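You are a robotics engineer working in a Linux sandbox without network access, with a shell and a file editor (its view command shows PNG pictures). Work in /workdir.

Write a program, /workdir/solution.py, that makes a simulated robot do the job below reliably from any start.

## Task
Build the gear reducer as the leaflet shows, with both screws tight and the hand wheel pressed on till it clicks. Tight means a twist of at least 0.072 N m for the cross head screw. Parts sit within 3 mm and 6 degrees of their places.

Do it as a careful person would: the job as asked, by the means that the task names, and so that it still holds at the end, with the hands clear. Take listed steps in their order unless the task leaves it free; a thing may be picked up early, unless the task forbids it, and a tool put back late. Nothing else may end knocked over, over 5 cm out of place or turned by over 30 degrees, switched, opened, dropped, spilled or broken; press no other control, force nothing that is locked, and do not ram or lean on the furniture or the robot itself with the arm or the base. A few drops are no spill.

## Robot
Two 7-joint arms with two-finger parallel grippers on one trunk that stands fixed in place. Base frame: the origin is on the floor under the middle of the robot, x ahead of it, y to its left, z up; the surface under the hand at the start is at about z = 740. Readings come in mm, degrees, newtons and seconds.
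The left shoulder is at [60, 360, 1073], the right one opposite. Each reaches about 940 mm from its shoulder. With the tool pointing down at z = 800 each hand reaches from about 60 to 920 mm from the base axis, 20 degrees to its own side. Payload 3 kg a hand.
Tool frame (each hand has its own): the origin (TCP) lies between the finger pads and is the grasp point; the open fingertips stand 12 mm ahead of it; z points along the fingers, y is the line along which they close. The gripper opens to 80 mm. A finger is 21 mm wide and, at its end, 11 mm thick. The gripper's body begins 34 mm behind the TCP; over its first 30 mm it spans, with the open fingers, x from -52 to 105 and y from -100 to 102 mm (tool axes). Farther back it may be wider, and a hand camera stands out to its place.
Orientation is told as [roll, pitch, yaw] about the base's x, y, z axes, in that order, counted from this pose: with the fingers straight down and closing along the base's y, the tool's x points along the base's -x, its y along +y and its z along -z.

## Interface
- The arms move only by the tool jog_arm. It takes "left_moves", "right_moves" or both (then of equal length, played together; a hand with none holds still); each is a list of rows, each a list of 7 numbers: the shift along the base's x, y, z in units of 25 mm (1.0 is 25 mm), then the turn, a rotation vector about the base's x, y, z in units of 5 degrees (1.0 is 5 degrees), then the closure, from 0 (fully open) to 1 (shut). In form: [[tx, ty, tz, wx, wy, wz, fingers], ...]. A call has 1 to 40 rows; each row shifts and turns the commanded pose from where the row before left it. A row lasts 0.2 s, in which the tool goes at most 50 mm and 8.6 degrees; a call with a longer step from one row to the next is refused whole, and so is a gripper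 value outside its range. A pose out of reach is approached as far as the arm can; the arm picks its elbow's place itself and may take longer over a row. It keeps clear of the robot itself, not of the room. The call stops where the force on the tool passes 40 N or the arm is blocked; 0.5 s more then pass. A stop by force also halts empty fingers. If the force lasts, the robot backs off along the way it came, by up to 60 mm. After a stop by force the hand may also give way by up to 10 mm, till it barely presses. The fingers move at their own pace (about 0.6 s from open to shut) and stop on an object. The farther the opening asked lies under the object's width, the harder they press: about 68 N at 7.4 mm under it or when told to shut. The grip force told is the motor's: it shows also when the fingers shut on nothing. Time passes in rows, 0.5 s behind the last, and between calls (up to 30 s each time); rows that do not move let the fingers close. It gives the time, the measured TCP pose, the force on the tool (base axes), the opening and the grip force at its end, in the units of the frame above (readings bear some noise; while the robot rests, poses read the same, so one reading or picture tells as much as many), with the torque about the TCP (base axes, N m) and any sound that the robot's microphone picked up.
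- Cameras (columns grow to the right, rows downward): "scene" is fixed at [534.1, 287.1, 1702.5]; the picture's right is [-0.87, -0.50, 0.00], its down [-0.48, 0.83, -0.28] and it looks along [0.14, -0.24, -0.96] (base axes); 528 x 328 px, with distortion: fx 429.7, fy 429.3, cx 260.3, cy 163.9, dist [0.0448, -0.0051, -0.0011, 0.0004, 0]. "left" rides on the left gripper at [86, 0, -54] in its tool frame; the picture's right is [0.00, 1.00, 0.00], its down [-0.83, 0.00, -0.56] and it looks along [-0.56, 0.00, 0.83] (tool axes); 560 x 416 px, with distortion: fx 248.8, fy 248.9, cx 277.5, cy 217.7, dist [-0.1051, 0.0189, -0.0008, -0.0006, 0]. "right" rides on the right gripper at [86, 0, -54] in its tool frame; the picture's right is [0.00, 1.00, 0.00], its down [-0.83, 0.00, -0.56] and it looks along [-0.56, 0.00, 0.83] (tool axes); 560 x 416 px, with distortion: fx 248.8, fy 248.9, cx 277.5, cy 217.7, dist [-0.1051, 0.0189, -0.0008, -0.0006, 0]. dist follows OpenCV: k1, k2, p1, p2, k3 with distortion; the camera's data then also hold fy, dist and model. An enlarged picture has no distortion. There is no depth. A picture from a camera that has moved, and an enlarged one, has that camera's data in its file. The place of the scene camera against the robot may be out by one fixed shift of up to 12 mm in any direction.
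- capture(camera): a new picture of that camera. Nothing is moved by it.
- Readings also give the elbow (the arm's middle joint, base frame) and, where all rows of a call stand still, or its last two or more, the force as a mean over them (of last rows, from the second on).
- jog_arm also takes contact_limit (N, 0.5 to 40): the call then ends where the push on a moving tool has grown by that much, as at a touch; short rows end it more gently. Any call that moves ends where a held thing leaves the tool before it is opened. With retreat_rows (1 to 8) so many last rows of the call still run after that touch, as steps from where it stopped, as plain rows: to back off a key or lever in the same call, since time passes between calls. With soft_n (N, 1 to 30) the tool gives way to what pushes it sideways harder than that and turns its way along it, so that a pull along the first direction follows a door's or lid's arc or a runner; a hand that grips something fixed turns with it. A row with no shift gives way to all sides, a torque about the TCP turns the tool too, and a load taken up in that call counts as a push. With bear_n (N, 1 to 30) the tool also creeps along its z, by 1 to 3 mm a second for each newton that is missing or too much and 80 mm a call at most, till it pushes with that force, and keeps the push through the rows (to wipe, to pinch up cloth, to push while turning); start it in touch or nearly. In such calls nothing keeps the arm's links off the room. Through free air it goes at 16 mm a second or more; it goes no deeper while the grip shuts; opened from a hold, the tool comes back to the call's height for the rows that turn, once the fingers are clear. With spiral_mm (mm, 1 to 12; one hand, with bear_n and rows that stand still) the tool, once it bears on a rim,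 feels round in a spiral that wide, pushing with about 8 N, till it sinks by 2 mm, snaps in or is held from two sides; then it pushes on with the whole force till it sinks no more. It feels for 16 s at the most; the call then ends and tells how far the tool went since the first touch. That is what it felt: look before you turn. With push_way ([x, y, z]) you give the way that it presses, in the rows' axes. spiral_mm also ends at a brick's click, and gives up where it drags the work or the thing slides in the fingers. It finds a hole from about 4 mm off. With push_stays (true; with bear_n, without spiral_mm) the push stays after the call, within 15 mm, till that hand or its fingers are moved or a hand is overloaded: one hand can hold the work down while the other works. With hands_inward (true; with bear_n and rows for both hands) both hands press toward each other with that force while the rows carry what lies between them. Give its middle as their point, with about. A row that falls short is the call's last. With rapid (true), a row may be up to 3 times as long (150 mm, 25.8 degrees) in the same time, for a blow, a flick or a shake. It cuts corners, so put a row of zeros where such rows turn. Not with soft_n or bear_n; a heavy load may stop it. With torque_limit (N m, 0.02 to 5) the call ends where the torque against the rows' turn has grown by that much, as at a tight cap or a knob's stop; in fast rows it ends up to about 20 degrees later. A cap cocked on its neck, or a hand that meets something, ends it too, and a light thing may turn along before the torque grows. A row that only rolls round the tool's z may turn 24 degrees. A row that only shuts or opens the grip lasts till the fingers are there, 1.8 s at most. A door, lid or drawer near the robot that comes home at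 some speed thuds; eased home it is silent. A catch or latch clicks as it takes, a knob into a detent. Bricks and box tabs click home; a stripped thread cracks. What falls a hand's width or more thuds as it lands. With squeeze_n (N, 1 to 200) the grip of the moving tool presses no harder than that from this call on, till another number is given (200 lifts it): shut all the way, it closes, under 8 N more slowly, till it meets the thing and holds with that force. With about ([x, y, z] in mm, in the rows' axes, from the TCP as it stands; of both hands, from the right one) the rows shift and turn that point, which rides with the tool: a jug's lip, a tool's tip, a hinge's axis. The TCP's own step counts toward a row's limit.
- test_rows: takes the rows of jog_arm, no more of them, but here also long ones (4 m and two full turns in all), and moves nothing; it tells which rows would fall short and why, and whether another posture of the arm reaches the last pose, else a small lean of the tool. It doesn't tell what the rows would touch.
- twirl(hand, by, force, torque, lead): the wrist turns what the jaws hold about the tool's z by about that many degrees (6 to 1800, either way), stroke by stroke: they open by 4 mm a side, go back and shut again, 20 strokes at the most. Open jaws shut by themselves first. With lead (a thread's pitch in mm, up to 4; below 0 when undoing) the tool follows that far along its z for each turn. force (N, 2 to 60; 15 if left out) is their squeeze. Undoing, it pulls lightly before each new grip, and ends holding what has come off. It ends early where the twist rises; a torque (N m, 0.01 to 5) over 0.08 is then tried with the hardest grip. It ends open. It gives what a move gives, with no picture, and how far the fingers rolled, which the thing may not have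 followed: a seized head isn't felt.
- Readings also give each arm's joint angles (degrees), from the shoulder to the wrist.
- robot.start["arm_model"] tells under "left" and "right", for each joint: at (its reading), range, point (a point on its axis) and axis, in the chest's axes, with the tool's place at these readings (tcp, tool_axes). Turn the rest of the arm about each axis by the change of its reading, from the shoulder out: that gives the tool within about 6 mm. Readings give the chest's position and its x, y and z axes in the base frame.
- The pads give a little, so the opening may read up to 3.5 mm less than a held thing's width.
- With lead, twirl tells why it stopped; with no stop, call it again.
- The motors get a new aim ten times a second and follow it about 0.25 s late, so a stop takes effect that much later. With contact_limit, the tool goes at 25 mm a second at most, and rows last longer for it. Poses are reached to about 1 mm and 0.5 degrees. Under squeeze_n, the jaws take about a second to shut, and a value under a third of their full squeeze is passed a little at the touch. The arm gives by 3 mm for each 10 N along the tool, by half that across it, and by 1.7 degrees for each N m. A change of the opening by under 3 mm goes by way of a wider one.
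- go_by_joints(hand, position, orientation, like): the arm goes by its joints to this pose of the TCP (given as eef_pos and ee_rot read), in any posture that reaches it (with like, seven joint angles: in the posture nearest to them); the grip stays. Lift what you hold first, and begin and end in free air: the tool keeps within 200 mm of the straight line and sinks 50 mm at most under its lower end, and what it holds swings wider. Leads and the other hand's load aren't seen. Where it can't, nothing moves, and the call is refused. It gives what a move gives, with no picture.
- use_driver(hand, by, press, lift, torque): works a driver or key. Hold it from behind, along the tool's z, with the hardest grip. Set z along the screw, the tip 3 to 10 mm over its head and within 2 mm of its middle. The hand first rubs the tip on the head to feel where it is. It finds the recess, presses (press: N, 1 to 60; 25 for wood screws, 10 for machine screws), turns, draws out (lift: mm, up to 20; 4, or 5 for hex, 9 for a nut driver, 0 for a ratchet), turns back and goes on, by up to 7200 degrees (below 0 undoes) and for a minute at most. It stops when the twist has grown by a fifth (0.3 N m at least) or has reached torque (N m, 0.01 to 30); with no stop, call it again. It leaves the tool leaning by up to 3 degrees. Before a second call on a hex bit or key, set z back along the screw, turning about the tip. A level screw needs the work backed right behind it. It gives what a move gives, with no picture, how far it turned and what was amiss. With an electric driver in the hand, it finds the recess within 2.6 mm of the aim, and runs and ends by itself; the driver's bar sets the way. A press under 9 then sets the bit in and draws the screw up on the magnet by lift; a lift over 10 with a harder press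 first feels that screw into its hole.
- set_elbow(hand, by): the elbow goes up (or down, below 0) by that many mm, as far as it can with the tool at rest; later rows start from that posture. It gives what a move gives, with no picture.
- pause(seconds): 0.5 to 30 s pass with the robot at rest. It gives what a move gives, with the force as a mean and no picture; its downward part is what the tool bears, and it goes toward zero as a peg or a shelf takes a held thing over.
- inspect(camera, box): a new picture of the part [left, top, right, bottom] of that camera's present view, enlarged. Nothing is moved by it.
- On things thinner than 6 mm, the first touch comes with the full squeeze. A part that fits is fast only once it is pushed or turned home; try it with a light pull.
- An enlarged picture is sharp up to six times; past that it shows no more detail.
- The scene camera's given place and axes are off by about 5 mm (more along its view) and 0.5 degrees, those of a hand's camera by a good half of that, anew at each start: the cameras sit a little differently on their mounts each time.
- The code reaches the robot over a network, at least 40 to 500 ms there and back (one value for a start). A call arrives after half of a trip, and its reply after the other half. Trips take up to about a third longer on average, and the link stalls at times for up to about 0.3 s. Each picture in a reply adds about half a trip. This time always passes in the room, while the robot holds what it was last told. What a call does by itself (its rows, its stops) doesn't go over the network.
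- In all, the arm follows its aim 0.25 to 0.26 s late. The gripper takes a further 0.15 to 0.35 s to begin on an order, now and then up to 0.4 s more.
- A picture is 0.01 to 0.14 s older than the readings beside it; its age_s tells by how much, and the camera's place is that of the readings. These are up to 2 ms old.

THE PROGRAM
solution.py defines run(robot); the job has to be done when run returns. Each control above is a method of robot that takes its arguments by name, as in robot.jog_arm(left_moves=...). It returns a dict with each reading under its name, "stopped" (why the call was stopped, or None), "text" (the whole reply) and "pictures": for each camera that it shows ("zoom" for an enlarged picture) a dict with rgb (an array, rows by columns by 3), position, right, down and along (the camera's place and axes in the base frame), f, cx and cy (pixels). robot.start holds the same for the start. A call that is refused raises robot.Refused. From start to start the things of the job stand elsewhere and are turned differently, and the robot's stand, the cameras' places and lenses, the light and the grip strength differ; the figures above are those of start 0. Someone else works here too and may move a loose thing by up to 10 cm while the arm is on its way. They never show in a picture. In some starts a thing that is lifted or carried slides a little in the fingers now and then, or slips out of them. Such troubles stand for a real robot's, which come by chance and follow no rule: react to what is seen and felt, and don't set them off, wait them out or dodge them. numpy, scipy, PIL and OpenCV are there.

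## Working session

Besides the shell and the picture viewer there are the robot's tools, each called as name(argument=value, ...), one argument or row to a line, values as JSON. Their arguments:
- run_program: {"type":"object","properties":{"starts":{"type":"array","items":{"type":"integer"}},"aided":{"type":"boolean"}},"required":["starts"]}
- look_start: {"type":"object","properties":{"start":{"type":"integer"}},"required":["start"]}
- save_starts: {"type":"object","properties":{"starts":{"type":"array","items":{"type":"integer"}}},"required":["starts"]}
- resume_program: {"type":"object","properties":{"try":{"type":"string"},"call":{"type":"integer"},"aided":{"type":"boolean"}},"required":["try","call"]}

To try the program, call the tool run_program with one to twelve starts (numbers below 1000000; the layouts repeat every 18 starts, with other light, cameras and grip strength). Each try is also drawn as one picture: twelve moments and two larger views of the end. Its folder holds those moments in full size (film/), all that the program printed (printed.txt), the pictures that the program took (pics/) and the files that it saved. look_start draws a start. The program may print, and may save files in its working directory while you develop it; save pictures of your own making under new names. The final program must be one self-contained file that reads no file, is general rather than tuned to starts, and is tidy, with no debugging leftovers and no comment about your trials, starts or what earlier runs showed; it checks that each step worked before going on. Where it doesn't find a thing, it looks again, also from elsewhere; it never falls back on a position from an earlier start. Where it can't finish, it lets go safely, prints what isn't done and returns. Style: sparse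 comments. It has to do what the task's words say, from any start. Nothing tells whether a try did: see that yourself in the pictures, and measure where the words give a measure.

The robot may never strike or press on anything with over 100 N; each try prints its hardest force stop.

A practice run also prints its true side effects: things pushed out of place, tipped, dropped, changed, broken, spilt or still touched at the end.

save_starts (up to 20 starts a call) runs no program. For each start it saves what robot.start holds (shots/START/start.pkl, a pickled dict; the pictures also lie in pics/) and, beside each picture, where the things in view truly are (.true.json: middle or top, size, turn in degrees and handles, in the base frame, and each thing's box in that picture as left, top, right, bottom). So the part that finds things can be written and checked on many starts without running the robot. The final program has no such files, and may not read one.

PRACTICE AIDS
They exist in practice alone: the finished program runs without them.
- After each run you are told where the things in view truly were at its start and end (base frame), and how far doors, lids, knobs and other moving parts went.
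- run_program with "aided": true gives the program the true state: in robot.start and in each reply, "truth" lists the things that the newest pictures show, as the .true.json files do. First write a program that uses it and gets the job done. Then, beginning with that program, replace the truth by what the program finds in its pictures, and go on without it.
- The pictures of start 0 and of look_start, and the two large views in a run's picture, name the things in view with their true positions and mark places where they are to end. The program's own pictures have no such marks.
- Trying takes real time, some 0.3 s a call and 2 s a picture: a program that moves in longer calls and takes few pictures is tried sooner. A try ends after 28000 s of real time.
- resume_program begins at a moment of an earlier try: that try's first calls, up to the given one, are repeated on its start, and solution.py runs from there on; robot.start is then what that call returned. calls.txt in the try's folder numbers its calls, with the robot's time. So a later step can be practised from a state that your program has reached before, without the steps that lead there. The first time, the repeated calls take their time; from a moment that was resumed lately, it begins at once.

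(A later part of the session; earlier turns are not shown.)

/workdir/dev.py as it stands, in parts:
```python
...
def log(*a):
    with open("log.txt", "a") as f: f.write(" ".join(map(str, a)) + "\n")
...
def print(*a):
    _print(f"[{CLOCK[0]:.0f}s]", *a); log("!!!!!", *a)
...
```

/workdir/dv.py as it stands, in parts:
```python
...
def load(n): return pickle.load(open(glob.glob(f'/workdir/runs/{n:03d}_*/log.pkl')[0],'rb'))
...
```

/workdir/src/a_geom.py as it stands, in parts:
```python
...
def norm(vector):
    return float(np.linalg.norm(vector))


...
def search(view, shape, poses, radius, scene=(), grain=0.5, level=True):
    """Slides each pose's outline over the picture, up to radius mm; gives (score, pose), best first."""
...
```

run_program(
  starts=[0,1,2,3,4,5,6,7,8,9,14,16],
  aided=true,
)

```text
start 0: the program ran to its end; ended at 965 s after 274 calls; force stops 0; side effects: none; picture: runs/026_start0/film.png
truly, at the start (base frame, mm): reducer base middle [664.0, 53.0, 769.0], turned -68.0 degrees; flanged bush middle [776.0, 175.0, 748.0], turned -91.0 degrees; input shaft middle [786.0, 423.0, 783.0], turned -89.0 degrees; flanged bush middle [699.0, 258.0, 748.0], turned -72.0 degrees; short shaft middle [787.0, 380.0, 774.0], turned -89.0 degrees; flanged bush middle [722.0, 354.0, 748.0], turned -96.0 degrees; short shaft middle [788.0, 337.0, 774.0], turned -89.0 degrees; pinion gear middle [630.0, 214.0, 757.0], turned -68.0 degrees; double gear middle [627.0, 293.0, 757.0], turned -77.0 degrees; gear spacer middle [631.0, -163.0, 747.0], turned -53.0 degrees; output gear middle [597.0, -226.0, 751.0], turned -82.0 degrees; bearing bridge middle [799.0, -17.0, 758.0], turned -67.0 degrees; hand wheel middle [732.0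, -154.0, 749.0], turned -80.0 degrees; bridge rest middle [799.0, -17.0, 747.0], turned -67.0 degrees; cross screwdriver middle [786.0, -331.0, 755.0], turned -20.0 degrees
truly, at the end (base frame, mm): reducer base middle [664.0, 54.0, 769.0], turned -67.0 degrees; flanged bush middle [645.0, 96.0, 754.0], turned -97.0 degrees; input shaft middle [645.0, 96.0, 789.0], turned -127.0 degrees; flanged bush middle [661.0, 59.0, 754.0], turned -95.0 degrees; short shaft middle [661.0, 59.0, 780.0], turned -125.0 degrees; flanged bush middle [677.0, 22.0, 754.0], turned -127.0 degrees; short shaft middle [677.0, 22.0, 780.0], turned -127.0 degrees; pinion gear middle [645.0, 96.0, 779.0], turned -67.0 degrees; double gear middle [661.0, 59.0, 779.0], turned -66.0 degrees; gear spacer middle [678.0, 22.0, 768.0], turned -33.0 degrees; output gear middle [678.0, 22.0, 786.0], turned -66.0 degrees; bearing bridge middle [664.0, 54.0, 803.0], turned -66.0 degrees; cross head screw middle [632.0, 127.0, 803.0], turned -140.0 degrees; cross head screw middle [695.0, -20.0, 803.0], turned -136.0 degrees; hand wheel middle [645.0, 96.0, 823.0], turned -16.0 degrees; cross screwdriver middle [786.0, -331.0, 755.0], turned -20.0 degrees
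[479s] Trying again: there is no room to set the bridge down.
[953s] The reducer is built.

start 1: the program ran to its end; ended at 587 s after 196 calls; force stops 0; side effects: none; picture: runs/026_start1/film.png
truly, at the start (base frame, mm): reducer base middle [708.0, 22.0, 769.0], turned -78.0 degrees; flanged bush middle [724.0, 213.0, 748.0], turned -91.0 degrees; input shaft middle [830.0, 387.0, 783.0], turned -68.0 degrees; flanged bush middle [743.0, 161.0, 748.0], turned -81.0 degrees; short shaft middle [846.0, 347.0, 774.0], turned -68.0 degrees; flanged bush middle [713.0, 277.0, 748.0], turned -104.0 degrees; short shaft middle [863.0, 307.0, 774.0], turned -68.0 degrees; pinion gear middle [574.0, 84.0, 757.0], turned -119.0 degrees; double gear middle [671.0, 350.0, 757.0], turned -95.0 degrees; gear spacer middle [578.0, -92.0, 747.0], turned -67.0 degrees; output gear middle [646.0, -205.0, 751.0], turned -117.0 degrees; bearing bridge middle [862.0, 38.0, 758.0], turned -103.0 degrees; hand wheel middle [622.0, -45.0, 749.0], turned -75.0 degrees
truly, at the end (base frame, mm): reducer base middle [707.0, 22.0, 769.0], turned -78.0 degrees; flanged bush middle [706.0, 28.0, 754.0], turned -138.0 degrees; input shaft middle [698.0, 68.0, 789.0], turned -70.0 degrees; flanged bush middle [698.0, 67.0, 754.0], turned -87.0 degrees; short shaft middle [706.0, 28.0, 780.0], turned -78.0 degrees; flanged bush middle [714.0, -12.0, 754.0], turned 146.0 degrees; short shaft middle [714.0, -13.0, 780.0], turned -78.0 degrees; pinion gear middle [698.0, 68.0, 779.0], turned -130.0 degrees; double gear middle [705.0, 28.0, 779.0], turned -79.0 degrees; gear spacer middle [714.0, -12.0, 768.0], turned -55.0 degrees; output gear middle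 [714.0, -13.0, 786.0], turned -78.0 degrees; bearing bridge middle [862.0, 38.0, 758.0], turned -103.0 degrees; cross head screw middle [879.0, 267.0, 757.0], turned -67.0 degrees; cross head screw middle [895.0, 228.0, 757.0], turned -67.0 degrees; hand wheel middle [622.0, -45.0, 749.0], turned -75.0 degrees
[182s] Trying again: the bush did not go home.
[569s] Trying again: there is no way to take the bridge to its place.
[569s] Trying again: there is no way to take the bridge to its place.
[569s] Trying again: there is no way to take the bridge to its place.
[569s] Trying again: there is no way to take the bridge to its place.
[569s] Trying again: there is no way to take the bridge to its place.
[569s] Trying again: there is no way to take the bridge to its place.
[569s] Trying again: there is no way to take the bridge to its place.
[569s] Stopped: there is no way to take the bridge to its place. Not done: the bridge, a screw, tightening a screw, a screw, tightening a screw, the hand wheel.

start 2: the program ran to its end; ended at 1501 s after 438 calls; force stops 0; side effects: none; picture: runs/026_start2/film.png
truly, at the start (base frame, mm): reducer base middle [653.0, 52.0, 769.0], turned -69.0 degrees; flanged bush middle [867.0, 102.0, 748.0], turned -91.0 degrees; input shaft middle [781.0, 325.0, 783.0], turned -89.0 degrees; flanged bush middle [855.0, 218.0, 748.0], turned -123.0 degrees; short shaft middle [782.0, 282.0, 774.0], turned -89.0 degrees; flanged bush middle [602.0, 365.0, 748.0], turned -69.0 degrees; short shaft middle [782.0, 239.0, 774.0], turned -89.0 degrees; pinion gear middle [662.0, 241.0, 757.0], turned -84.0 degrees; double gear middle [612.0, 305.0, 757.0], turned -88.0 degrees; gear spacer middle [656.0, -151.0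, 747.0], turned -77.0 degrees; output gear middle [589.0, -187.0, 751.0], turned -95.0 degrees; bearing bridge middle [848.0, -44.0, 758.0], turned -93.0 degrees; hand wheel middle [708.0, -164.0, 749.0], turned -55.0 degrees
truly, at the end (base frame, mm): reducer base middle [633.0, 48.0, 769.0], turned -50.0 degrees; flanged bush middle [594.0, 97.0, 764.0], turned -64.0 degrees; input shaft middle [688.0, 123.0, 752.0], turned -74.0 degrees; flanged bush middle [591.0, 72.0, 763.0], turned 52.0 degrees; short shaft middle [629.0, 63.0, 783.0], turned -103.0 degrees; flanged bush middle [655.0, 22.0, 754.0], turned -80.0 degrees; short shaft middle [655.0, 22.0, 780.0], turned -111.0 degrees; pinion gear middle [682.0, 123.0, 753.0], turned -74.0 degrees; double gear middle [628.0, 63.0, 780.0], turned -45.0 degrees; gear spacer middle [655.0, 22.0, 768.0], turned -25.0 degrees; output gear middle [655.0, 22.0, 786.0], turned -51.0 degrees; bearing bridge middle [721.0, 71.0, 755.0], turned -95.0 degrees; cross head screw middle [581.0, 110.0, 803.0], turned -102.0 degrees; cross head screw middle [715.0, -9.0, 762.0], turned -132.0 degrees; hand wheel middle [708.0, -164.0, 749.0], turned -55.0 degrees
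[515s] SLIP bridge [699.1, -261.8, 810.6]
[515s] Trying again: the right hand did not get where it was sent.
[1101s] Trying again: the base is not where it was.
[1166s] Trying again: the base is nowhere to be seen.
[1221s] Trying again: the base is nowhere to be seen.
[1274s] Trying again: the base is nowhere to be seen.
[1330s] Trying again: the base is nowhere to be seen.
[1384s] Trying again: the base is nowhere to be seen.
[1439s] Trying again: the base is nowhere to be seen.
[1496s] Stopped: the base is nowhere to be seen. Not done: tightening a screw, the hand wheel.

start 3: the program ran to its end; ended at 478 s after 238 calls; force stops 0; side effects: none; picture: runs/026_start3/film.png
truly, at the start (base frame, mm): reducer base middle [697.0, 61.0, 769.0], turned -88.0 degrees; flanged bush middle [744.0, 208.0, 748.0], turned -100.0 degrees; input shaft middle [822.0, 394.0, 783.0], turned -94.0 degrees; flanged bush middle [727.0, 254.0, 748.0], turned -101.0 degrees; short shaft middle [819.0, 351.0, 774.0], turned -94.0 degrees; flanged bush middle [731.0, 341.0, 748.0], turned -54.0 degrees; short shaft middle [816.0, 308.0, 774.0], turned -94.0 degrees; pinion gear middle [597.0, 223.0, 757.0], turned -115.0 degrees; double gear middle [646.0, 295.0, 757.0], turned -100.0 degrees; gear spacer middle [761.0, -152.0, 747.0], turned -106.0 degrees; output gear middle [593.0, -151.0, 751.0], turned -112.0 degrees; bearing bridge middle [819.0, 42.0, 758.0], turned -85.0 degrees; cross head screw middle [813.0, 265.0, 757.0], turned -94.0 degrees; cross head screw middle [809.0, 222.0, 757.0], turned -94.0 degrees; hand wheel middle [681.0, -194.0, 749.0], turned -76.0 degrees; cross screwdriver middle [672.0, -347.0, 755.0], turned -23.0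 degrees
truly, at the end (base frame, mm): reducer base middle [697.0, 61.0, 769.0], turned -88.0 degrees; flanged bush middle [695.0, 108.0, 754.0], turned -178.0 degrees; input shaft middle [822.0, 394.0, 783.0], turned -94.0 degrees; flanged bush middle [727.0, 254.0, 748.0], turned -101.0 degrees; short shaft middle [819.0, 351.0, 774.0], turned -94.0 degrees; flanged bush middle [731.0, 341.0, 748.0], turned -54.0 degrees; short shaft middle [816.0, 308.0, 774.0], turned -94.0 degrees; pinion gear middle [597.0, 223.0, 757.0], turned -115.0 degrees; double gear middle [646.0, 295.0, 757.0], turned -100.0 degrees; gear spacer middle [761.0, -152.0, 747.0], turned -106.0 degrees; output gear middle [593.0, -151.0, 751.0], turned -112.0 degrees; bearing bridge middle [819.0, 42.0, 758.0], turned -85.0 degrees; cross head screw middle [813.0, 265.0, 757.0], turned -94.0 degrees; cross head screw middle [809.0, 222.0, 757.0], turned -94.0 degrees; hand wheel middle [681.0, -194.0, 749.0], turned -76.0 degrees; cross screwdriver middle [672.0, -347.0, 755.0], turned -23.0 degrees
[78s] SLIP bush [695.5, 108.4, 784.9]
[78s] Trying again: the left hand did not get where it was sent.
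[142s] Trying again: the bush is nowhere to be seen.
[198s] Trying again: the bush is nowhere to be seen.
[252s] Trying again: the bush is nowhere to be seen.
[307s] Trying again: the bush is nowhere to be seen.
[361s] Trying again: the bush is nowhere to be seen.
[417s] Trying again: the bush is nowhere to be seen.
[472s] Stopped: the bush is nowhere to be seen. Not done: a bush, a bush, a bush, the input shaft, the short shaft, the short shaft, the spacer, the double gear, the pinion, the output gear, the bridge, a screw, tightening a screw, a screw, tightening a screw, the hand wheel.

start 4: the program ran to its end; ended at 378 s after 169 calls; force stops 0; side effects: none; picture: runs/026_start4/film.png
truly, at the start (base frame, mm): reducer base middle [706.0, 31.0, 769.0], turned -87.0 degrees; flanged bush middle [702.0, 178.0, 748.0], turned -97.0 degrees; input shaft middle [798.0, 402.0, 783.0], turned -80.0 degrees; flanged bush middle [701.0, 269.0, 748.0], turned -64.0 degrees; short shaft middle [806.0, 359.0, 774.0], turned -80.0 degrees; flanged bush middle [732.0, 332.0, 748.0], turned -88.0 degrees; short shaft middle [813.0, 317.0, 774.0], turned -80.0 degrees; pinion gear middle [564.0, 116.0, 757.0], turned -88.0 degrees; double gear middle [579.0, 207.0, 757.0], turned -97.0 degrees; gear spacer middle [759.0, -101.0, 747.0], turned -118.0 degrees; output gear middle [587.0, -153.0, 751.0], turned -90.0 degrees; bearing bridge middle [808.0, 67.0, 758.0], turned -95.0 degrees; cross head screw middle [821.0, 275.0, 757.0], turned -80.0 degrees; cross head screw middle [828.0, 232.0, 757.0], turned -80.0 degrees; hand wheel middle [832.0, -105.0, 749.0], turned -95.0 degrees; cross screwdriver middle [698.0, -334.0, 755.0], turned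 -27.0 degrees
truly, at the end (base frame, mm): reducer base middle [706.0, 32.0, 769.0], turned -87.0 degrees; flanged bush middle [703.0, 78.0, 754.0], turned -163.0 degrees; input shaft middle [798.0, 402.0, 783.0], turned -80.0 degrees; flanged bush middle [706.0, 38.0, 754.0], turned -90.0 degrees; short shaft middle [806.0, 359.0, 774.0], turned -80.0 degrees; flanged bush middle [690.0, 320.0, 748.0], turned -117.0 degrees; short shaft middle [813.0, 317.0, 774.0], turned -80.0 degrees; pinion gear middle [564.0, 116.0, 757.0], turned -88.0 degrees; double gear middle [579.0, 207.0, 757.0], turned -97.0 degrees; gear spacer middle [759.0, -101.0, 747.0], turned -118.0 degrees; output gear middle [587.0, -153.0, 751.0], turned -90.0 degrees; bearing bridge middle [662.0, 421.0, 744.0], turned -72.0 degrees; cross head screw middle [821.0, 275.0, 757.0], turned -80.0 degrees; cross head screw middle [828.0, 232.0, 757.0], turned -80.0 degrees; hand wheel middle [832.0, -105.0, 749.0], turned -95.0 degrees; cross screwdriver middle [698.0, -334.0, 755.0], turned -27.0 degrees
[192s] SLIP bush [720.2, 176.6, 847.3]
[192s] Trying again: the left hand did not get where it was sent.
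[217s] Trying again: the bush is not where it was.
[243s] Trying again: the bush is not where it was.
[269s] Trying again: the bush is not where it was.
[295s] Trying again: the bush is not where it was.
[320s] Trying again: the bush is not where it was.
[347s] Trying again: the bush is not where it was.
[374s] Stopped: the bush is not where it was. Not done: a bush, the input shaft, the short shaft, the short shaft, the spacer, the double gear, the pinion, the output gear, the bridge, a screw, tightening a screw, a screw, tightening a screw, the hand wheel.

start 5: the program ran to its end; ended at 825 s after 336 calls; force stops 0; side effects: none; picture: runs/026_start5/film.png
truly, at the start (base frame, mm): reducer base middle [658.0, 81.0, 769.0], turned -61.0 degrees; flanged bush middle [686.0, 245.0, 748.0], turned -112.0 degrees; input shaft middle [845.0, 404.0, 783.0], turned -94.0 degrees; flanged bush middle [758.0, 241.0, 748.0], turned -75.0 degrees; short shaft middle [842.0, 361.0, 774.0], turned -94.0 degrees; flanged bush middle [721.0, 341.0, 748.0], turned -80.0 degrees; short shaft middle [839.0, 318.0, 774.0], turned -94.0 degrees; pinion gear middle [580.0, 215.0, 757.0], turned -67.0 degrees; double gear middle [628.0, 315.0, 757.0], turned -78.0 degrees; gear spacer middle [679.0, -83.0, 747.0], turned -99.0 degrees; output gear middle [669.0, -207.0, 751.0], turned -89.0 degrees; bearing bridge middle [805.0, 81.0, 758.0], turned -98.0 degrees; cross head screw middle [836.0, 275.0, 757.0], turned -94.0 degrees; cross head screw middle [833.0, 232.0, 757.0], turned -94.0 degrees; hand wheel middle [733.0, -139.0, 749.0], turned -127.0 degrees; cross screwdriver middle [683.0, -337.0, 755.0], turned -29.0 degrees
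truly, at the end (base frame, mm): reducer base middle [657.0, 81.0, 769.0], turned -60.0 degrees; input shaft middle [634.0, 121.0, 789.0], turned -120.0 degrees; short shaft middle [654.0, 86.0, 780.0], turned -60.0 degrees; flanged bush middle [675.0, 51.0, 754.0], turned -89.0 degrees; short shaft middle [675.0, 51.0, 780.0], turned -120.0 degrees; pinion gear middle [634.0, 121.0, 780.0], turned -60.0 degrees; double gear middle [654.0, 86.0, 779.0], turned -60.0 degrees; gear spacer middle [675.0, 51.0, 768.0], turned -81.0 degrees; output gear middle [675.0, 51.0, 786.0], turned -60.0 degrees; bearing bridge middle [658.0, 80.0, 803.0], turned -59.0 degrees; cross head screw middle [619.0, 154.0, 809.0], turned -31.0 degrees; cross head screw middle [833.0, 231.0, 757.0], turned -93.0 degrees; hand wheel middle [733.0, -139.0, 749.0], turned -127.0 degrees; cross screwdriver middle [683.0, -337.0, 755.0], turned -29.0 degrees
[111s] Trying again: the bush is not where it was.
[557s] Trying again: the screw stands too high.
[579s] Trying again: the fingers missed the screw.
[592s] Trying again: the fingers missed the screw.
[596s] Trying again: the screw is not where it was.
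[657s] Trying again: the screw is nowhere to be seen.
[711s] Trying again: the screw is nowhere to be seen.
[765s] Trying again: the screw is nowhere to be seen.
[819s] Stopped: the screw is nowhere to be seen. Not done: a screw, tightening a screw, a screw, tightening a screw, the hand wheel.

start 6: the program ran to its end; ended at 1100 s after 315 calls; force stops 1, the hardest at 40 N; side effects: none; picture: runs/026_start6/film.png
truly, at the start (base frame, mm): reducer base middle [644.0, 17.0, 769.0], turned -96.0 degrees; flanged bush middle [668.0, 169.0, 748.0], turned -85.0 degrees; input shaft middle [894.0, 383.0, 783.0], turned -113.0 degrees; flanged bush middle [760.0, 220.0, 748.0], turned -118.0 degrees; short shaft middle [877.0, 343.0, 774.0], turned -113.0 degrees; flanged bush middle [696.0, 245.0, 748.0], turned -104.0 degrees; short shaft middle [860.0, 304.0, 774.0], turned -113.0 degrees; pinion gear middle [586.0, 194.0, 757.0], turned -81.0 degrees; double gear middle [651.0, 312.0, 757.0], turned -99.0 degrees; gear spacer middle [582.0, -147.0, 747.0], turned -81.0 degrees; output gear middle [665.0, -251.0, 751.0], turned -107.0 degrees; bearing bridge middle [778.0, -12.0, 758.0], turned -123.0 degrees; cross head screw middle [844.0, 264.0, 757.0], turned -113.0 degrees; cross head screw middle [827.0, 224.0, 757.0], turned -113.0 degrees; hand wheel middle [733.0, -132.0, 749.0], turned -74.0 degrees; cross screwdriver middle [823.0, -224.0, 755.0], turned -7.0 degrees
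truly, at the end (base frame, mm): reducer base middle [645.0, 20.0, 769.0], turned -97.0 degrees; flanged bush middle [651.0, 65.0, 754.0], turned -159.0 degrees; input shaft middle [651.0, 65.0, 789.0], turned -82.0 degrees; flanged bush middle [646.0, 25.0, 754.0], turned -144.0 degrees; short shaft middle [646.0, 25.0, 780.0], turned -94.0 degrees; flanged bush middle [641.0, -15.0, 754.0], turned -127.0 degrees; short shaft middle [641.0, -15.0, 780.0], turned -146.0 degrees; pinion gear middle [651.0, 65.0, 779.0], turned -80.0 degrees; double gear middle [646.0, 25.0, 779.0], turned -94.0 degrees; gear spacer middle [641.0, -15.0, 768.0], turned -27.0 degrees; output gear middle [641.0, -15.0, 786.0], turned -86.0 degrees; bearing bridge middle [646.0, 19.0, 803.0], turned -97.0 degrees; cross head screw middle [655.0, 99.0, 803.0], turned -173.0 degrees; cross head screw middle [635.0, -60.0, 803.0], turned -176.0 degrees; hand wheel middle [651.0, 65.0, 823.0], turned -81.0 degrees
[257s] Trying again: the spacer is not where it was.
[686s] Trying again: the screw is not tight.
[979s] Trying again: the screw is not tight.
[1089s] The reducer is built.

start 7: the program ran to its end; ended at 499 s after 192 calls; force stops 0; side effects: none; picture: runs/026_start7/film.png
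truly, at the start (base frame, mm): reducer base middle [721.0, 31.0, 769.0], turned -109.0 degrees; flanged bush middle [726.0, 218.0, 748.0], turned -80.0 degrees; input shaft middle [826.0, 393.0, 783.0], turned -72.0 degrees; flanged bush middle [590.0, 159.0, 748.0], turned -106.0 degrees; short shaft middle [839.0, 352.0, 774.0], turned -72.0 degrees; flanged bush middle [687.0, 323.0, 748.0], turned -108.0 degrees; short shaft middle [852.0, 311.0, 774.0], turned -72.0 degrees; pinion gear middle [648.0, 191.0, 757.0], turned -104.0 degrees; double gear middle [607.0, 313.0, 757.0], turned -70.0 degrees; gear spacer middle [588.0, -108.0, 747.0], turned -110.0 degrees; output gear middle [645.0, -217.0, 751.0], turned -109.0 degrees; bearing bridge middle [866.0, 62.0, 758.0], turned -85.0 degrees; hand wheel middle [617.0, -27.0, 749.0], turned -126.0 degrees
truly, at the end (base frame, mm): reducer base middle [721.0, 31.0, 769.0], turned -108.0 degrees; flanged bush middle [735.0, 75.0, 754.0], turned -120.0 degrees; input shaft middle [735.0, 75.0, 789.0], turned -108.0 degrees; flanged bush middle [722.0, 37.0, 754.0], turned -108.0 degrees; short shaft middle [722.0, 37.0, 780.0], turned -108.0 degrees; flanged bush middle [710.0, -2.0, 754.0], turned -138.0 degrees; short shaft middle [710.0, -2.0, 780.0], turned -108.0 degrees; pinion gear middle [735.0, 75.0, 779.0], turned -108.0 degrees; double gear middle [722.0, 37.0, 779.0], turned -108.0 degrees; gear spacer middle [710.0, -2.0, 768.0], turned -99.0 degrees; output gear middle [710.0, -2.0, 786.0], turned -108.0 degrees; bearing bridge middle [866.0, 62.0, 758.0], turned -85.0 degrees; cross head screw middle [865.0, 270.0, 757.0], turned -73.0 degrees; cross head screw middle [878.0, 229.0, 757.0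], turned -73.0 degrees; hand wheel middle [617.0, -27.0, 749.0], turned -126.0 degrees
[60s] Trying again: the bush is not where it was.
[477s] Trying again: there is no way to take the bridge to its place.
[477s] Trying again: there is no way to take the bridge to its place.
[477s] Trying again: there is no way to take the bridge to its place.
[477s] Trying again: there is no way to take the bridge to its place.
[477s] Trying again: there is no way to take the bridge to its place.
[477s] Trying again: there is no way to take the bridge to its place.
[477s] Trying again: there is no way to take the bridge to its place.
[477s] Stopped: there is no way to take the bridge to its place. Not done: the bridge, a screw, tightening a screw, a screw, tightening a screw, the hand wheel.

start 8: the program ran to its end; ended at 585 s after 235 calls; force stops 0; side effects: none; picture: runs/026_start8/film.png
truly, at the start (base frame, mm): reducer base middle [645.0, 55.0, 769.0], turned -92.0 degrees; flanged bush middle [857.0, 81.0, 748.0], turned -121.0 degrees; input shaft middle [824.0, 347.0, 783.0], turned -96.0 degrees; flanged bush middle [658.0, 258.0, 748.0], turned -96.0 degrees; short shaft middle [820.0, 304.0, 774.0], turned -96.0 degrees; flanged bush middle [716.0, 269.0, 748.0], turned -108.0 degrees; short shaft middle [815.0, 261.0, 774.0], turned -96.0 degrees; pinion gear middle [598.0, 242.0, 757.0], turned -69.0 degrees; double gear middle [595.0, 327.0, 757.0], turned -105.0 degrees; gear spacer middle [594.0, -121.0, 747.0], turned -124.0 degrees; output gear middle [679.0, -186.0, 751.0], turned -75.0 degrees; bearing bridge middle [780.0, -27.0, 758.0], turned -69.0 degrees; cross head screw middle [811.0, 218.0, 757.0], turned -96.0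 degrees; cross head screw middle [807.0, 175.0, 757.0], turned -96.0 degrees; hand wheel middle [810.0, -163.0, 749.0], turned -101.0 degrees; cross screwdriver middle [678.0, -351.0, 755.0], turned 13.0 degrees
truly, at the end (base frame, mm): reducer base middle [641.0, 55.0, 769.0], turned -90.0 degrees; flanged bush middle [641.0, 101.0, 754.0], turned 15.0 degrees; input shaft middle [641.0, 101.0, 789.0], turned -90.0 degrees; flanged bush middle [641.0, 20.0, 754.0], turned -107.0 degrees; short shaft middle [641.0, 61.0, 780.0], turned -83.0 degrees; flanged bush middle [642.0, 61.0, 754.0], turned -125.0 degrees; short shaft middle [642.0, 20.0, 780.0], turned -93.0 degrees; pinion gear middle [641.0, 101.0, 780.0], turned -92.0 degrees; double gear middle [642.0, 61.0, 779.0], turned -143.0 degrees; gear spacer middle [642.0, 21.0, 768.0], turned -115.0 degrees; output gear middle [642.0, 20.0, 786.0], turned -33.0 degrees; bearing bridge middle [724.0, 4.0, 744.0], turned -85.0 degrees; cross head screw middle [811.0, 218.0, 757.0], turned -96.0 degrees; cross head screw middle [806.0, 175.0, 757.0], turned -96.0 degrees; hand wheel middle [810.0, -163.0, 749.0], turned -101.0 degrees; cross screwdriver middle [678.0, -351.0, 755.0], turned 13.0 degrees
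[94s] Trying again: the bush did not go home.
[110s] Trying again: the bush did not go home.
[129s] Trying again: the bush did not go home.
[145s] Trying again: the bush did not go home.
[561s] SLIP bridge [691.5, 53.7, 845.9]
[561s] Trying again: the right hand did not get where it was sent.
[567s] Trying again: there is no way to take the bridge to its place.
[567s] Trying again: there is no way to take the bridge to its place.
[567s] Trying again: there is no way to take the bridge to its place.
[567s] Trying again: there is no way to take the bridge to its place.
[567s] Trying again: there is no way to take the bridge to its place.
[567s] Trying again: there is no way to take the bridge to its place.
[567s] Stopped: there is no way to take the bridge to its place. Not done: the bridge, a screw, tightening a screw, a screw, tightening a screw, the hand wheel.

start 9: the program ran to its end; ended at 1231 s after 308 calls; force stops 0; side effects: none; picture: runs/026_start9/film.png
truly, at the start (base frame, mm): reducer base middle [638.0, 48.0, 769.0], turned -127.0 degrees; flanged bush middle [730.0, 192.0, 748.0], turned -106.0 degrees; input shaft middle [791.0, 336.0, 783.0], turned -87.0 degrees; flanged bush middle [860.0, 227.0, 748.0], turned -115.0 degrees; short shaft middle [793.0, 293.0, 774.0], turned -87.0 degrees; flanged bush middle [674.0, 356.0, 748.0], turned -88.0 degrees; short shaft middle [795.0, 250.0, 774.0], turned -87.0 degrees; pinion gear middle [605.0, 190.0, 757.0], turned -107.0 degrees; double gear middle [640.0, 285.0, 757.0], turned -97.0 degrees; gear spacer middle [684.0, -145.0, 747.0], turned -81.0 degrees; output gear middle [578.0, -91.0, 751.0], turned -91.0 degrees; bearing bridge middle [791.0, 23.0,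 758.0], turned -67.0 degrees; cross head screw middle [796.0, 207.0, 757.0], turned -87.0 degrees; cross head screw middle [798.0, 164.0, 757.0], turned -87.0 degrees; hand wheel middle [772.0, -119.0, 749.0], turned -61.0 degrees; shaft holder middle [795.0, 251.0, 748.0], turned -87.0 degrees
truly, at the end (base frame, mm): reducer base middle [636.0, 47.0, 769.0], turned -132.0 degrees; flanged bush middle [666.0, 81.0, 754.0], turned 163.0 degrees; input shaft middle [666.0, 81.0, 789.0], turned -137.0 degrees; flanged bush middle [640.0, 51.0, 754.0], turned -131.0 degrees; short shaft middle [640.0, 51.0, 780.0], turned -101.0 degrees; flanged bush middle [613.0, 21.0, 754.0], turned -121.0 degrees; short shaft middle [613.0, 21.0, 780.0], turned -92.0 degrees; pinion gear middle [666.0, 81.0, 779.0], turned -137.0 degrees; double gear middle [640.0, 51.0, 779.0], turned -101.0 degrees; gear spacer middle [613.0, 21.0, 768.0], turned -75.0 degrees; output gear middle [613.0, 21.0, 786.0], turned -92.0 degrees; bearing bridge middle [636.0, 46.0, 803.0], turned -132.0 degrees; cross head screw middle [689.0, 106.0, 803.0], turned 80.0 degrees; cross head screw middle [582.0, -13.0, 803.0], turned -142.0 degrees; hand wheel middle [666.0, 81.0, 823.0], turned -44.0 degrees; cross screwdriver middle [762.0, -318.0, 755.0], turned -34.0 degrees
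[169s] Trying again: the bush did not go home.
[932s] Trying again: the screw is not tight.
[1219s] The reducer is built.

start 14: the program ran to its end; ended at 528 s after 240 calls; force stops 0; side effects: none; picture: runs/026_start14/film.png
truly, at the start (base frame, mm): reducer base middle [688.0, 63.0, 769.0], turned -57.0 degrees; flanged bush middle [702.0, 223.0, 748.0], turned -93.0 degrees; input shaft middle [896.0, 336.0, 783.0], turned -120.0 degrees; flanged bush middle [712.0, 269.0, 748.0], turned -92.0 degrees; short shaft middle [875.0, 299.0, 774.0], turned -120.0 degrees; flanged bush middle [682.0, 368.0, 748.0], turned -61.0 degrees; short shaft middle [854.0, 261.0, 774.0], turned -120.0 degrees; pinion gear middle [575.0, 174.0, 757.0], turned -65.0 degrees; double gear middle [602.0, 301.0, 757.0], turned -74.0 degrees; gear spacer middle [694.0, -97.0, 747.0], turned -119.0 degrees; output gear middle [626.0, -216.0, 751.0], turned -59.0 degrees; bearing bridge middle [852.0, 16.0, 758.0], turned -102.0 degrees; cross head screw middle [833.0, 224.0, 757.0], turned -120.0 degrees; cross head screw middle [811.0, 186.0, 757.0], turned -120.0 degrees; hand wheel middle [705.0, -141.0, 749.0], turned -94.0 degrees; bridge rest middle [852.0, 16.0, 747.0], turned -102.0 degrees
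truly, at the end (base frame, mm): reducer base middle [688.0, 63.0, 769.0], turned -57.0 degrees; flanged bush middle [665.0, 100.0, 759.0], turned -130.0 degrees; input shaft middle [896.0, 336.0, 783.0], turned -120.0 degrees; flanged bush middle [712.0, 269.0, 748.0], turned -92.0 degrees; short shaft middle [875.0, 299.0, 774.0], turned -120.0 degrees; flanged bush middle [682.0, 368.0, 748.0], turned -61.0 degrees; short shaft middle [854.0, 261.0, 774.0], turned -120.0 degrees; pinion gear middle [575.0, 174.0, 757.0], turned -65.0 degrees; double gear middle [602.0, 301.0, 757.0], turned -74.0 degrees; gear spacer middle [694.0, -97.0, 747.0], turned -119.0 degrees; output gear middle [626.0, -216.0, 751.0], turned -59.0 degrees; bearing bridge middle [852.0, 16.0, 758.0], turned -102.0 degrees; cross head screw middle [833.0, 224.0, 757.0], turned -120.0 degrees; cross head screw middle [811.0, 186.0, 757.0], turned -120.0 degrees; hand wheel middle [705.0, -141.0, 749.0], turned -94.0 degrees; cross screwdriver middle [797.0, -316.0, 755.0], turned 14.0 degrees
[79s] SLIP bush [664.2, 102.3, 785.5]
[79s] Trying again: the left hand did not get where it was sent.
[147s] Trying again: the bush is nowhere to be seen.
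[210s] Trying again: the bush is nowhere to be seen.
[273s] Trying again: the bush is nowhere to be seen.
[335s] Trying again: the bush is nowhere to be seen.
[396s] Trying again: the bush is nowhere to be seen.
[458s] Trying again: the bush is nowhere to be seen.
[520s] Stopped: the bush is nowhere to be seen. Not done: a bush, a bush, a bush, the input shaft, the short shaft, the short shaft, the spacer, the double gear, the pinion, the output gear, the bridge, a screw, tightening a screw, a screw, tightening a screw, the hand wheel.

start 16: the program ran to its end; ended at 1063 s after 318 calls; force stops 0; side effects: none; picture: runs/026_start16/film.png
truly, at the start (base frame, mm): reducer base middle [710.0, 43.0, 769.0], turned -80.0 degrees; flanged bush middle [618.0, 138.0, 748.0], turned -127.0 degrees; input shaft middle [792.0, 375.0, 783.0], turned -69.0 degrees; flanged bush middle [692.0, 306.0, 748.0], turned -107.0 degrees; short shaft middle [808.0, 335.0, 774.0], turned -69.0 degrees; flanged bush middle [716.0, 235.0, 748.0], turned -56.0 degrees; short shaft middle [824.0, 295.0, 774.0], turned -69.0 degrees; pinion gear middle [567.0, 222.0, 757.0], turned -94.0 degrees; double gear middle [626.0, 306.0, 757.0], turned -121.0 degrees; gear spacer middle [784.0, 9.0, 747.0], turned -102.0 degrees; output gear middle [589.0, -119.0, 751.0], turned -121.0 degrees; bearing bridge middle [866.0, -2.0, 758.0], turned -107.0 degrees; hand wheel middle [721.0, -195.0, 749.0], turned -104.0 degrees; cross screwdriver middle [665.0, -330.0, 755.0], turned 16.0 degrees
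truly, at the end (base frame, mm): reducer base middle [709.0, 41.0, 769.0], turned -79.0 degrees; flanged bush middle [700.0, 87.0, 754.0], turned -169.0 degrees; input shaft middle [700.0, 87.0, 789.0], turned -81.0 degrees; flanged bush middle [716.0, 7.0, 754.0], turned -128.0 degrees; short shaft middle [708.0, 47.0, 780.0], turned -77.0 degrees; flanged bush middle [708.0, 47.0, 754.0], turned -108.0 degrees; short shaft middle [716.0, 8.0, 780.0], turned -85.0 degrees; pinion gear middle [700.0, 87.0, 779.0], turned -81.0 degrees; double gear middle [708.0, 47.0, 779.0], turned -133.0 degrees; gear spacer middle [717.0, 8.0, 768.0], turned -113.0 degrees; output gear middle [717.0, 8.0, 786.0], turned -145.0 degrees; bearing bridge middle [710.0, 41.0, 803.0], turned -78.0 degrees; cross head screw middle [694.0, 120.0, 803.0], turned -157.0 degrees; cross head screw middle [725.0, -37.0, 803.0], turned -129.0 degrees; hand wheel middle [700.0, 87.0, 823.0], turned -14.0 degrees; cross screwdriver middle [665.0, -330.0, 755.0], turned 16.0 degrees
[395s] Trying again: the pinion is not where it was.
[1051s] The reducer is built.
```

```bash
cd /workdir; for s in 2 3 4 8 14; do echo "== $s"; grep -B3 -A3 "left the tool" runs/026_start$s/log.txt | sed -e 's/  */ /g' | cut -c1-200; done; sed -n 28,36p runs/026_start3/calls.txt | cut -c1-600
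```

```text
== 2
[509s #195] gripped 26.60 [ 0.1 0. -0.4]
[511s #197] n066 in hand bridge 0.55 0.77 [ 0.26 0.54 0.12 3.76 -0.01 -0.28]
[511s #197] set down 1.00 1.52 [ 660. -260. 740.]
 <jog_arm #198> stopped in row 13 (right hand): the held thing left the tool; the commanded pose is now the measured one
 at [699.1, -261.8, 810.6] [-2.8, 1.0, 106.8] F [0.3, -1.3, 0.9] T [0.16, 0.02, 0.01] 0.0
!!!!! Trying again: the right hand did not get where it was sent.
[522s #201] blob bridge 0.20 [ 782.24 -119.12] 90.96
== 3
[64s #24] n012 locate bush 0.63 0.96 [-0.8 -0.15 0.89 -0.13 0.35 0.03]
[66s #25] pick bush left 13.45 (np.float64(19.99092841320889), array([-2.87, 7.87, 0. ])) 71.86 [ 1.18 0.43 21.91]
[72s #28] gripped 18.80 [ 0.4 -0.1 -0.7]
 <jog_arm #30> stopped in row 18 (left hand): the held thing left the tool; the commanded pose is now the measured one
 at [695.5, 108.4, 784.9] [-0.3, 7.9, -27.8] F [-0.3, 0.4, -0.2] T [0.0, 0.01, -0.02] 0.1
!!!!! Trying again: the left hand did not get where it was sent.
[105s #41] blob bush 0.94 [ 587.69 -315.11] 68.52
== 4
[180s #78] n024 locate bush 0.62 0.87 [ 1.34 0.36 1.36 0.08 0.27 -0. ]
[182s #79] pick bush left 8.28 (np.float64(-9.60147076648721), array([-1.26, -7.62, 0. ])) 149.24 [-1.23 0.22 21.91]
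[187s #82] gripped 18.50 [ 0.3 -0.5 -0.7]
 <jog_arm #84> heard: thud | stopped in row 11 (left hand): the held thing left the tool; the commanded pose is now the measured one
 at [720.2, 176.6, 847.3] [0.1, -7.6, -22.3] F [-0.5, -2.1, 0.5] T [0.21, -0.02, 0.02] 0.1
!!!!! Trying again: the left hand did not get where it was sent.
[201s #88] blob bush 0.70 [ 617. -296.38] 67.34
== 8
[549s #224] n071 locate bridge 0.62 0.94 [-2.02 1.69 0.95 0.16 0.11 0.1 ]
[551s #225] pick bridge right 8.54 (np.float64(110.65381699959737), array([ 0.16, 0.11, -0. ])) 5.17 [0. 0. 8.]
[557s #228] gripped 25.50 [ 0.6 -0.2 0.1]
 <jog_arm #230> stopped in row 7 (right hand): the held thing left the tool; the commanded pose is now the measured one
 at [691.5, 53.7, 845.9] [-0.3, 0.0, 89.9] F [0.4, 0.0, 0.2] T [0.0, 0.04, -0.03] 0.0
!!!!! Trying again: the right hand did not get where it was sent.
[567s #233] blob bridge 0.29 [722.21 2.19] 94.60
== 14
[64s #25] n013 locate bush 0.64 0.96 [ 2.91 0.2 0.67 -0.25 0.19 -0.14]
[66s #26] pick bush left 12.46 (np.float64(40.12636785342899), array([-5.41, 6.3 , 0. ])) 121.41 [ 0.96 0.81 21.91]
[72s #29] gripped 18.50 [0. 0.4 0.6]
 <jog_arm #31> stopped in row 16 (left hand): the held thing left the tool; the commanded pose is now the measured one
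 at [664.2, 102.3, 785.5] [0.0, 7.9, 2.9] F [-0.3, 0.2, -1.4] T [0.0, 0.02, 0.0] 0.6
!!!!! Trying again: the left hand did not get where it was sent.
[89s #35] blob bush 0.76 [ 710.23 -347.08] 111.80
28 71.5 s jog_arm
29 73.0 s jog_arm
30 78.3 s jog_arm
31 80.9 s jog_arm
32 84.5 s jog_arm
33 88.5 s jog_arm
34 89.3 s jog_arm
35 89.4 s capture
36 94.5 s jog_arm
```

```bash
cd /workdir && python3 - <<'E'
import glob,re,numpy as np
for d in sorted(glob.glob('runs/02[56]_*')):
    out=[]
    for l in open(d+'/log.txt'):
        m=re.search(r'\[(\d+)s.*(n\d+) in hand ([a-z ]+) ([\d.]+) ([\d.]+) \[(.*)\]',l)
        if m:
            v=np.array(m[6].split(),float)
            if np.abs(v[:3]).max()>2 or np.abs(v[3:5]).max()>2.5 or float(m[5])<0.6: out.append(f"{m[1]}s {m[2]} {m[3]} {m[5]} {v.round(1).tolist()}")
    print(d[5:], len(out)); print("\n".join("    "+o for o in out[:8]))
E
```

```text
025_start14 10
    81s n014 bush 0.97 [2.6, 0.0, 0.7, 0.4, 0.3, 0.0]
    578s n070 bridge 0.28 [1.1, 2.1, 2.6, -1.1, 0.0, -1.0]
    583s n071 bridge 0.34 [2.6, 2.8, 2.1, 1.0, 1.3, -1.6]
    585s n072 bridge 0.33 [2.6, 2.8, 2.1, 1.1, 1.2, -1.6]
    585s n073 bridge 0.34 [2.2, 2.8, 2.3, 0.6, 1.2, -1.5]
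    585s n074 bridge 0.32 [2.6, 2.9, 2.1, 1.2, 1.3, -1.6]
    585s n075 bridge 0.32 [2.6, 2.9, 2.1, 1.2, 1.2, -1.5]
    585s n076 bridge 0.32 [2.4, 2.9, 2.2, 0.7, 1.2, -1.5]
025_start16 1
    84s n012 spacer 0.96 [-3.2, 0.0, 2.5, 0.1, -0.9, -0.0]
025_start7 0

025_start9 1
    119s n019 bush 0.91 [2.3, 0.0, -1.0, -0.1, 0.1, 0.0]
026_start0 1
    535s n072 screw 0.88 [2.3, 0.1, 0.6, 3.0, -0.4, 0.0]
026_start1 1
    228s n029 input shaft 0.81 [-2.1, 0.0, 1.0, -0.0, 0.6, -1.8]
026_start14 0

026_start16 5
    81s n012 spacer 0.96 [-2.8, 0.0, 1.5, -0.0, -0.7, -0.0]
    202s n029 input shaft 0.77 [-4.0, 0.0, 1.3, 0.5, 0.5, -1.2]
    231s n034 short shaft 0.64 [-2.2, 0.0, 0.9, -0.5, 0.0, 0.4]
    438s n056 pinion 0.84 [0.9, 0.1, 2.1, 0.5, -0.3, -2.4]
    500s n062 output gear 0.74 [-0.2, -0.0, 2.6, 0.5, -0.4, 0.0]
026_start2 2
    83s n014 bush 0.85 [2.1, 0.0, -0.2, 0.0, 0.1, -0.0]
    511s n066 bridge 0.77 [0.3, 0.5, 0.1, 3.8, -0.0, -0.3]
026_start3 0

026_start4 0

026_start5 0

026_start6 1
    787s n082 screw 0.91 [0.7, 0.1, 0.2, 6.8, -0.5, 0.0]
026_start7 0

026_start8 1
    337s n050 spacer 0.96 [-2.4, 0.0, 0.2, -0.6, -0.5, -0.0]
026_start9 0
```

```bash
cd /workdir && for s in 1 8 9; do echo "== $s"; grep -B9 -A1 "bush did not go home" runs/026_start$s/log.txt | grep -v "<jog\|blob\|truth\| at " | sed -e 's/  */ /g' | cut -c1-130 | head -24; done
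```

```text
== 1
[141s #54] ===== a bush
[148s #56] n021 locate bush 0.62 0.89 [ 2.02 -1.07 1. 0.1 0.3 -0.13]
[150s #57] pick bush left 8.30 (np.float64(-10.08504185850169), array([-1.3 , -7.57, 0. ])) 163.73 [-1.23 0.22 21.91]
[157s #60] gripped 18.70 [-0.3 -1.1 0.4]
[164s #63] n022 in hand bush 0.62 0.91 [ 0.39 0.05 -1.8 0.01 0.11 -0. ]
[164s #64] n023 base 0.62 0.87 [-0.92 -0.48 -1.42 0.27 0.41 0.17]
[172s #66] bear 5 [-1.03 -0.39 8.53 0.03 -0.12 0.02] [-0.1 0. 4.6]
[175s #67] bear 6 [ 0.77 -0.89 8.63 -0.23 -0.2 -0.11] [-0.3 1.8 7. ]
[178s #68] bear 10 [ 0.87 -0.79 8.63 -0.07 -0.52 0.03] [-1. -0.1 10.4]
!!!!! Trying again: the bush did not go home.
[188s #72] n024 in hand bush 0.62 0.93 [-0.01 -0.01 0.04 0.04 -0.08 -0. ]
== 8
[40s #21] ===== a bush
[61s #23] n011 locate bush 0.65 0.88 [-2.17 0.03 -1.3 0.01 -0.55 0.52]
[64s #24] pick bush left 16.73 (np.float64(-169.59136388460706), array([ 4.35, -24.15, 0. ])) 16.88 [-3.61 -0.64 21.22]
[70s #27] gripped 18.50 [ 0. -0.6 0.4]
[80s #30] n012 in hand bush 0.54 0.97 [ 0.67 0.03 -0.6 0.27 0.39 0.12]
[80s #31] n013 base 0.56 0.72 [-2.13 0.66 -1.37 0.01 -0.15 0.12]
[86s #33] bear 5 [-0.49 -0.63 4.93 -0.15 -0.03 -0.13] [0.9 0.2 3.1]
[88s #34] bear 6 [-0.69 -0.63 4.93 -0.25 0.15 -0.25] [-1.1 -1.4 7.8]
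[91s #35] bear 10 [-0.69 -0.63 4.93 -0.18 0.1 0.11] [-1.7 -0.1 9.8]
!!!!! Trying again: the bush did not go home.
[96s #39] n014 in hand bush 0.56 0.95 [ 0.07 0.01 -0.06 -0.08 -0.01 -0.03]
[96s #40] n015 base 0.64 0.74 [-0.24 -0.56 0.59 -0.05 -0.08 0.21]
[102s #42] bear 5 [-1.11 0.41 4.96 -0.16 -0.04 -0.1 ] [ 0.6 -1.2 3.5]
[104s #43] bear 6 [-1.21 0.51 4.96 -0.27 -0.21 -0.4 ] [-0.5 -0.8 5.6]
[107s #44] bear 10 [-1.21 0.41 4.86 -0.27 -0.21 -0.1 ] [-1. 0.6 11.8]
!!!!! Trying again: the bush did not go home.
[112s #48] n016 in hand bush 0.56 0.96 [-0.02 0. 0. -0.01 -0. -0. ]
[112s #49] n017 base 0.63 0.72 [-0.3 0.59 0.44 0.03 0.04 0.39]
[118s #51] bear 5 [ 0.63 -0.51 4.28 -0.13 -0.18 0.07] [ 1.3 -0.7 2.8]
[121s #52] bear 5 [ 0.73 -0.51 4.28 -0.07 -0.1 -0.03] [ 0.2 -1. 3.6]
[123s #53] bear 6 [ 0.73 -0.61 4.28 -0.15 -0.05 -0.09] [-2. 0.4 8.6]
[126s #54] bear 10 [ 0.63 -0.51 4.28 -0.07 -0.1 -0.23] [-0.3 0.6 8.9]
!!!!! Trying again: the bush did not go home.
[131s #58] n018 in hand bush 0.56 0.95 [-0. -0. -0. 0.03 -0. 0.02]
== 9
[129s #53] ===== a bush
[136s #55] n023 locate bush 0.62 0.91 [-0.19 0.17 0.48 -0.23 0.18 -0.16]
[139s #56] pick bush left 8.30 (np.float64(29.75531910464527), array([-4.2 , 7.13, 0. ])) 157.27 [ 1.08 0.63 21.91]
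[146s #59] gripped 18.90 [-0.3 0.1 0.2]
[152s #62] n024 in hand bush 0.53 0.93 [ 1.12 0.03 -1.1 0.23 -0.09 0.04]
[152s #63] n025 base 0.54 0.77 [ 0.21 -0.3 -1.36 0.02 -0.16 0.37]
[160s #65] bear 5 [ 1.37 -1.17 9.41 -0.41 -0.41 0.05] [-0.5 -1.1 5.2]
[163s #66] bear 6 [ 1.27 -1.07 9.41 -0.11 -0.5 0.11] [-1. 0.4 5.5]
[166s #67] bear 10 [ 1.47 -1.17 9.41 -0.2 -0.6 -0.08] [-0.6 -0.8 10.3]
!!!!! Trying again: the bush did not go home.
[171s #71] n026 in hand bush 0.52 0.94 [-0.03 -0. 0.04 0.03 0.03 0.01]
```

```bash
cd /workdir && cat > t17.py <<'E'
import glob,re,pickle,sys,numpy as np,collections
np.set_printoptions(precision=2,suppress=True,linewidth=180)
rows=collections.defaultdict(list)
for d in sorted(glob.glob(sys.argv[1])):
    try: N=pickle.load(open(d+'/notes.pkl','rb'))
    except Exception: continue
    cur=None
    for l in open(d+'/log.txt'):
        m=re.search(r'n(\d+) in hand ([a-z ]+) ([\d.]+) ([\d.]+) \[(.*)\]',l)
        if m: cur=dict(kind=m[2],ih=np.array(m[5].split(),float),d=d[5:],bears=[]); continue
        if cur is None: continue
        m=re.search(r'n(\d+) base ([\d.]+) ([\d.]+) \[(.*)\]',l)
        if m and 'R' not in cur:
            r=N[int(m[1])]['pose'][:3,0]; r=r[:2]/np.linalg.norm(r[:2]); cur['R']=np.array([[-r[1],r[0]],r]); cur['base']=np.array(m[4].split(),float); continue
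        m=re.search(r'bear (\d+) \[(.*?)\] \[(.*)\]',l)
        if m: cur['bears'].append(np.array(m[2].split(),float)); cur['F']=np.array(m[3].split(),float)
        if ' lift ' in l and cur['bears'] and 'R' in cur:
            b=cur['bears'][-1]; rows[cur['kind']].append((cur['d'],*(cur['R']@b[:2]),b[2],cur['ih'][0],cur['ih'][2],cur['base'][2],len(cur['bears']))); cur=None
for k,v in rows.items():
    a=np.array([x[1:] for x in v]); print(f"{k:12s} n={len(a):2d} mean",a.mean(0),"sd",a.std(0))
by=collections.defaultdict(list)
for k,v in rows.items():
    for x in v: by[x[0]].append(x[1:])
for k,v in by.items():
    a=np.array(v); print(f"{k:12s} n={len(a):2d} mean",a.mean(0),"sd",a.std(0))
E
python3 t17.py 'runs/02[56]_*'
```

```text
bush         n=35 mean [ 0.34  0.2   0.53  0.67 -0.21  0.06  1.2 ] sd [0.89 0.86 1.07 0.91 0.72 1.04 0.58]
input shaft  n=11 mean [-0.51  0.06 -1.47 -0.98  0.26 -0.75  1.45] sd [0.77 0.74 1.01 1.17 0.77 0.47 0.66]
short shaft  n=22 mean [-0.49 -0.16 -0.73  0.23 -0.13 -0.74  1.14] sd [0.79 0.74 0.95 0.98 0.53 0.8  0.34]
spacer       n=11 mean [-0.61 -0.34 -4.2  -1.05  0.27 -1.61  2.  ] sd [0.8  0.75 1.19 0.71 0.84 1.06 0.  ]
double gear  n=11 mean [-0.39 -0.46 -0.87  0.02  0.31 -0.35  2.18] sd [1.13 0.66 1.04 0.55 0.9  0.77 0.57]
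pinion       n=11 mean [ 0.03  0.25  0.5   0.08 -0.16 -1.18  1.36] sd [0.59 0.66 0.87 0.64 1.   0.58 0.77]
output gear  n=11 mean [-0.41 -0.46 -1.25  0.05  0.34 -0.79  1.09] sd [0.82 0.75 0.69 0.47 0.83 1.05 0.29]
bridge       n= 6 mean [-0.1  -0.69 -0.91  0.31  0.63 -0.84  1.33] sd [0.8  0.8  1.08 0.42 0.53 1.29 0.47]
screw        n=11 mean [ 0.13  0.11 -3.54  0.46  0.02 -0.46  1.27] sd [0.72 0.84 2.01 0.89 0.52 0.82 0.45]
hand wheel   n= 4 mean [-0.56  0.12  0.48 -0.12  0.35  0.71  1.  ] sd [0.48 0.53 0.86 0.92 0.8  0.78 0.  ]
025_start14  n=10 mean [-0.46 -0.42 -0.84  0.04 -0.24 -0.34  1.6 ] sd [0.95 0.92 1.93 1.09 0.63 0.98 0.92]
025_start9   n=10 mean [-0.11 -0.07 -0.2   0.61 -0.47 -0.89  1.3 ] sd [0.84 1.   1.35 0.96 0.53 1.29 0.46]
026_start0   n=14 mean [-0.25 -0.14 -1.54  0.13  0.24 -0.47  1.21] sd [0.66 0.97 1.45 0.99 0.71 0.73 0.41]
026_start1   n=10 mean [-0.37  0.31 -0.16 -0.18  0.35 -0.9   1.5 ] sd [1.07 1.   1.68 1.08 0.76 1.37 0.67]
026_start16  n=14 mean [-0.3   0.1  -1.28 -0.3   0.71 -0.82  1.43] sd [0.95 0.51 2.46 1.44 0.93 1.14 0.62]
026_start2   n=13 mean [-0.08  0.01 -1.12  0.06 -0.12 -0.44  1.38] sd [1.04 0.74 1.86 0.93 0.59 0.89 0.62]
026_start4   n= 2 mean [ 0.68 -0.35 -0.62 -0.27  0.72  0.8   1.  ] sd [0.72 0.25 1.17 0.33 0.03 0.07 0.  ]
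026_start5   n=12 mean [ 0.03  0.13 -0.46  0.08 -0.13 -0.46  1.33] sd [0.9  0.96 1.54 0.79 0.79 0.96 0.47]
026_start6   n=14 mean [-0.37 -0.16 -1.23  0.29  0.05 -0.27  1.21] sd [0.72 0.58 2.   0.78 0.57 1.1  0.41]
026_start7   n=10 mean [-0.04  0.08 -0.94  0.29  0.06 -0.79  1.3 ] sd [0.82 0.59 1.39 0.75 0.81 1.1  0.46]
026_start8   n=10 mean [-0.14 -0.39 -0.86 -0.21 -0.4  -0.3   1.4 ] sd [0.84 0.71 2.08 0.95 0.63 0.83 0.66]
026_start9   n=14 mean [ 0.17 -0.19 -0.87  0.43  0.07 -0.67  1.5 ] sd [0.86 0.73 1.95 0.76 0.75 0.83 0.73]
```

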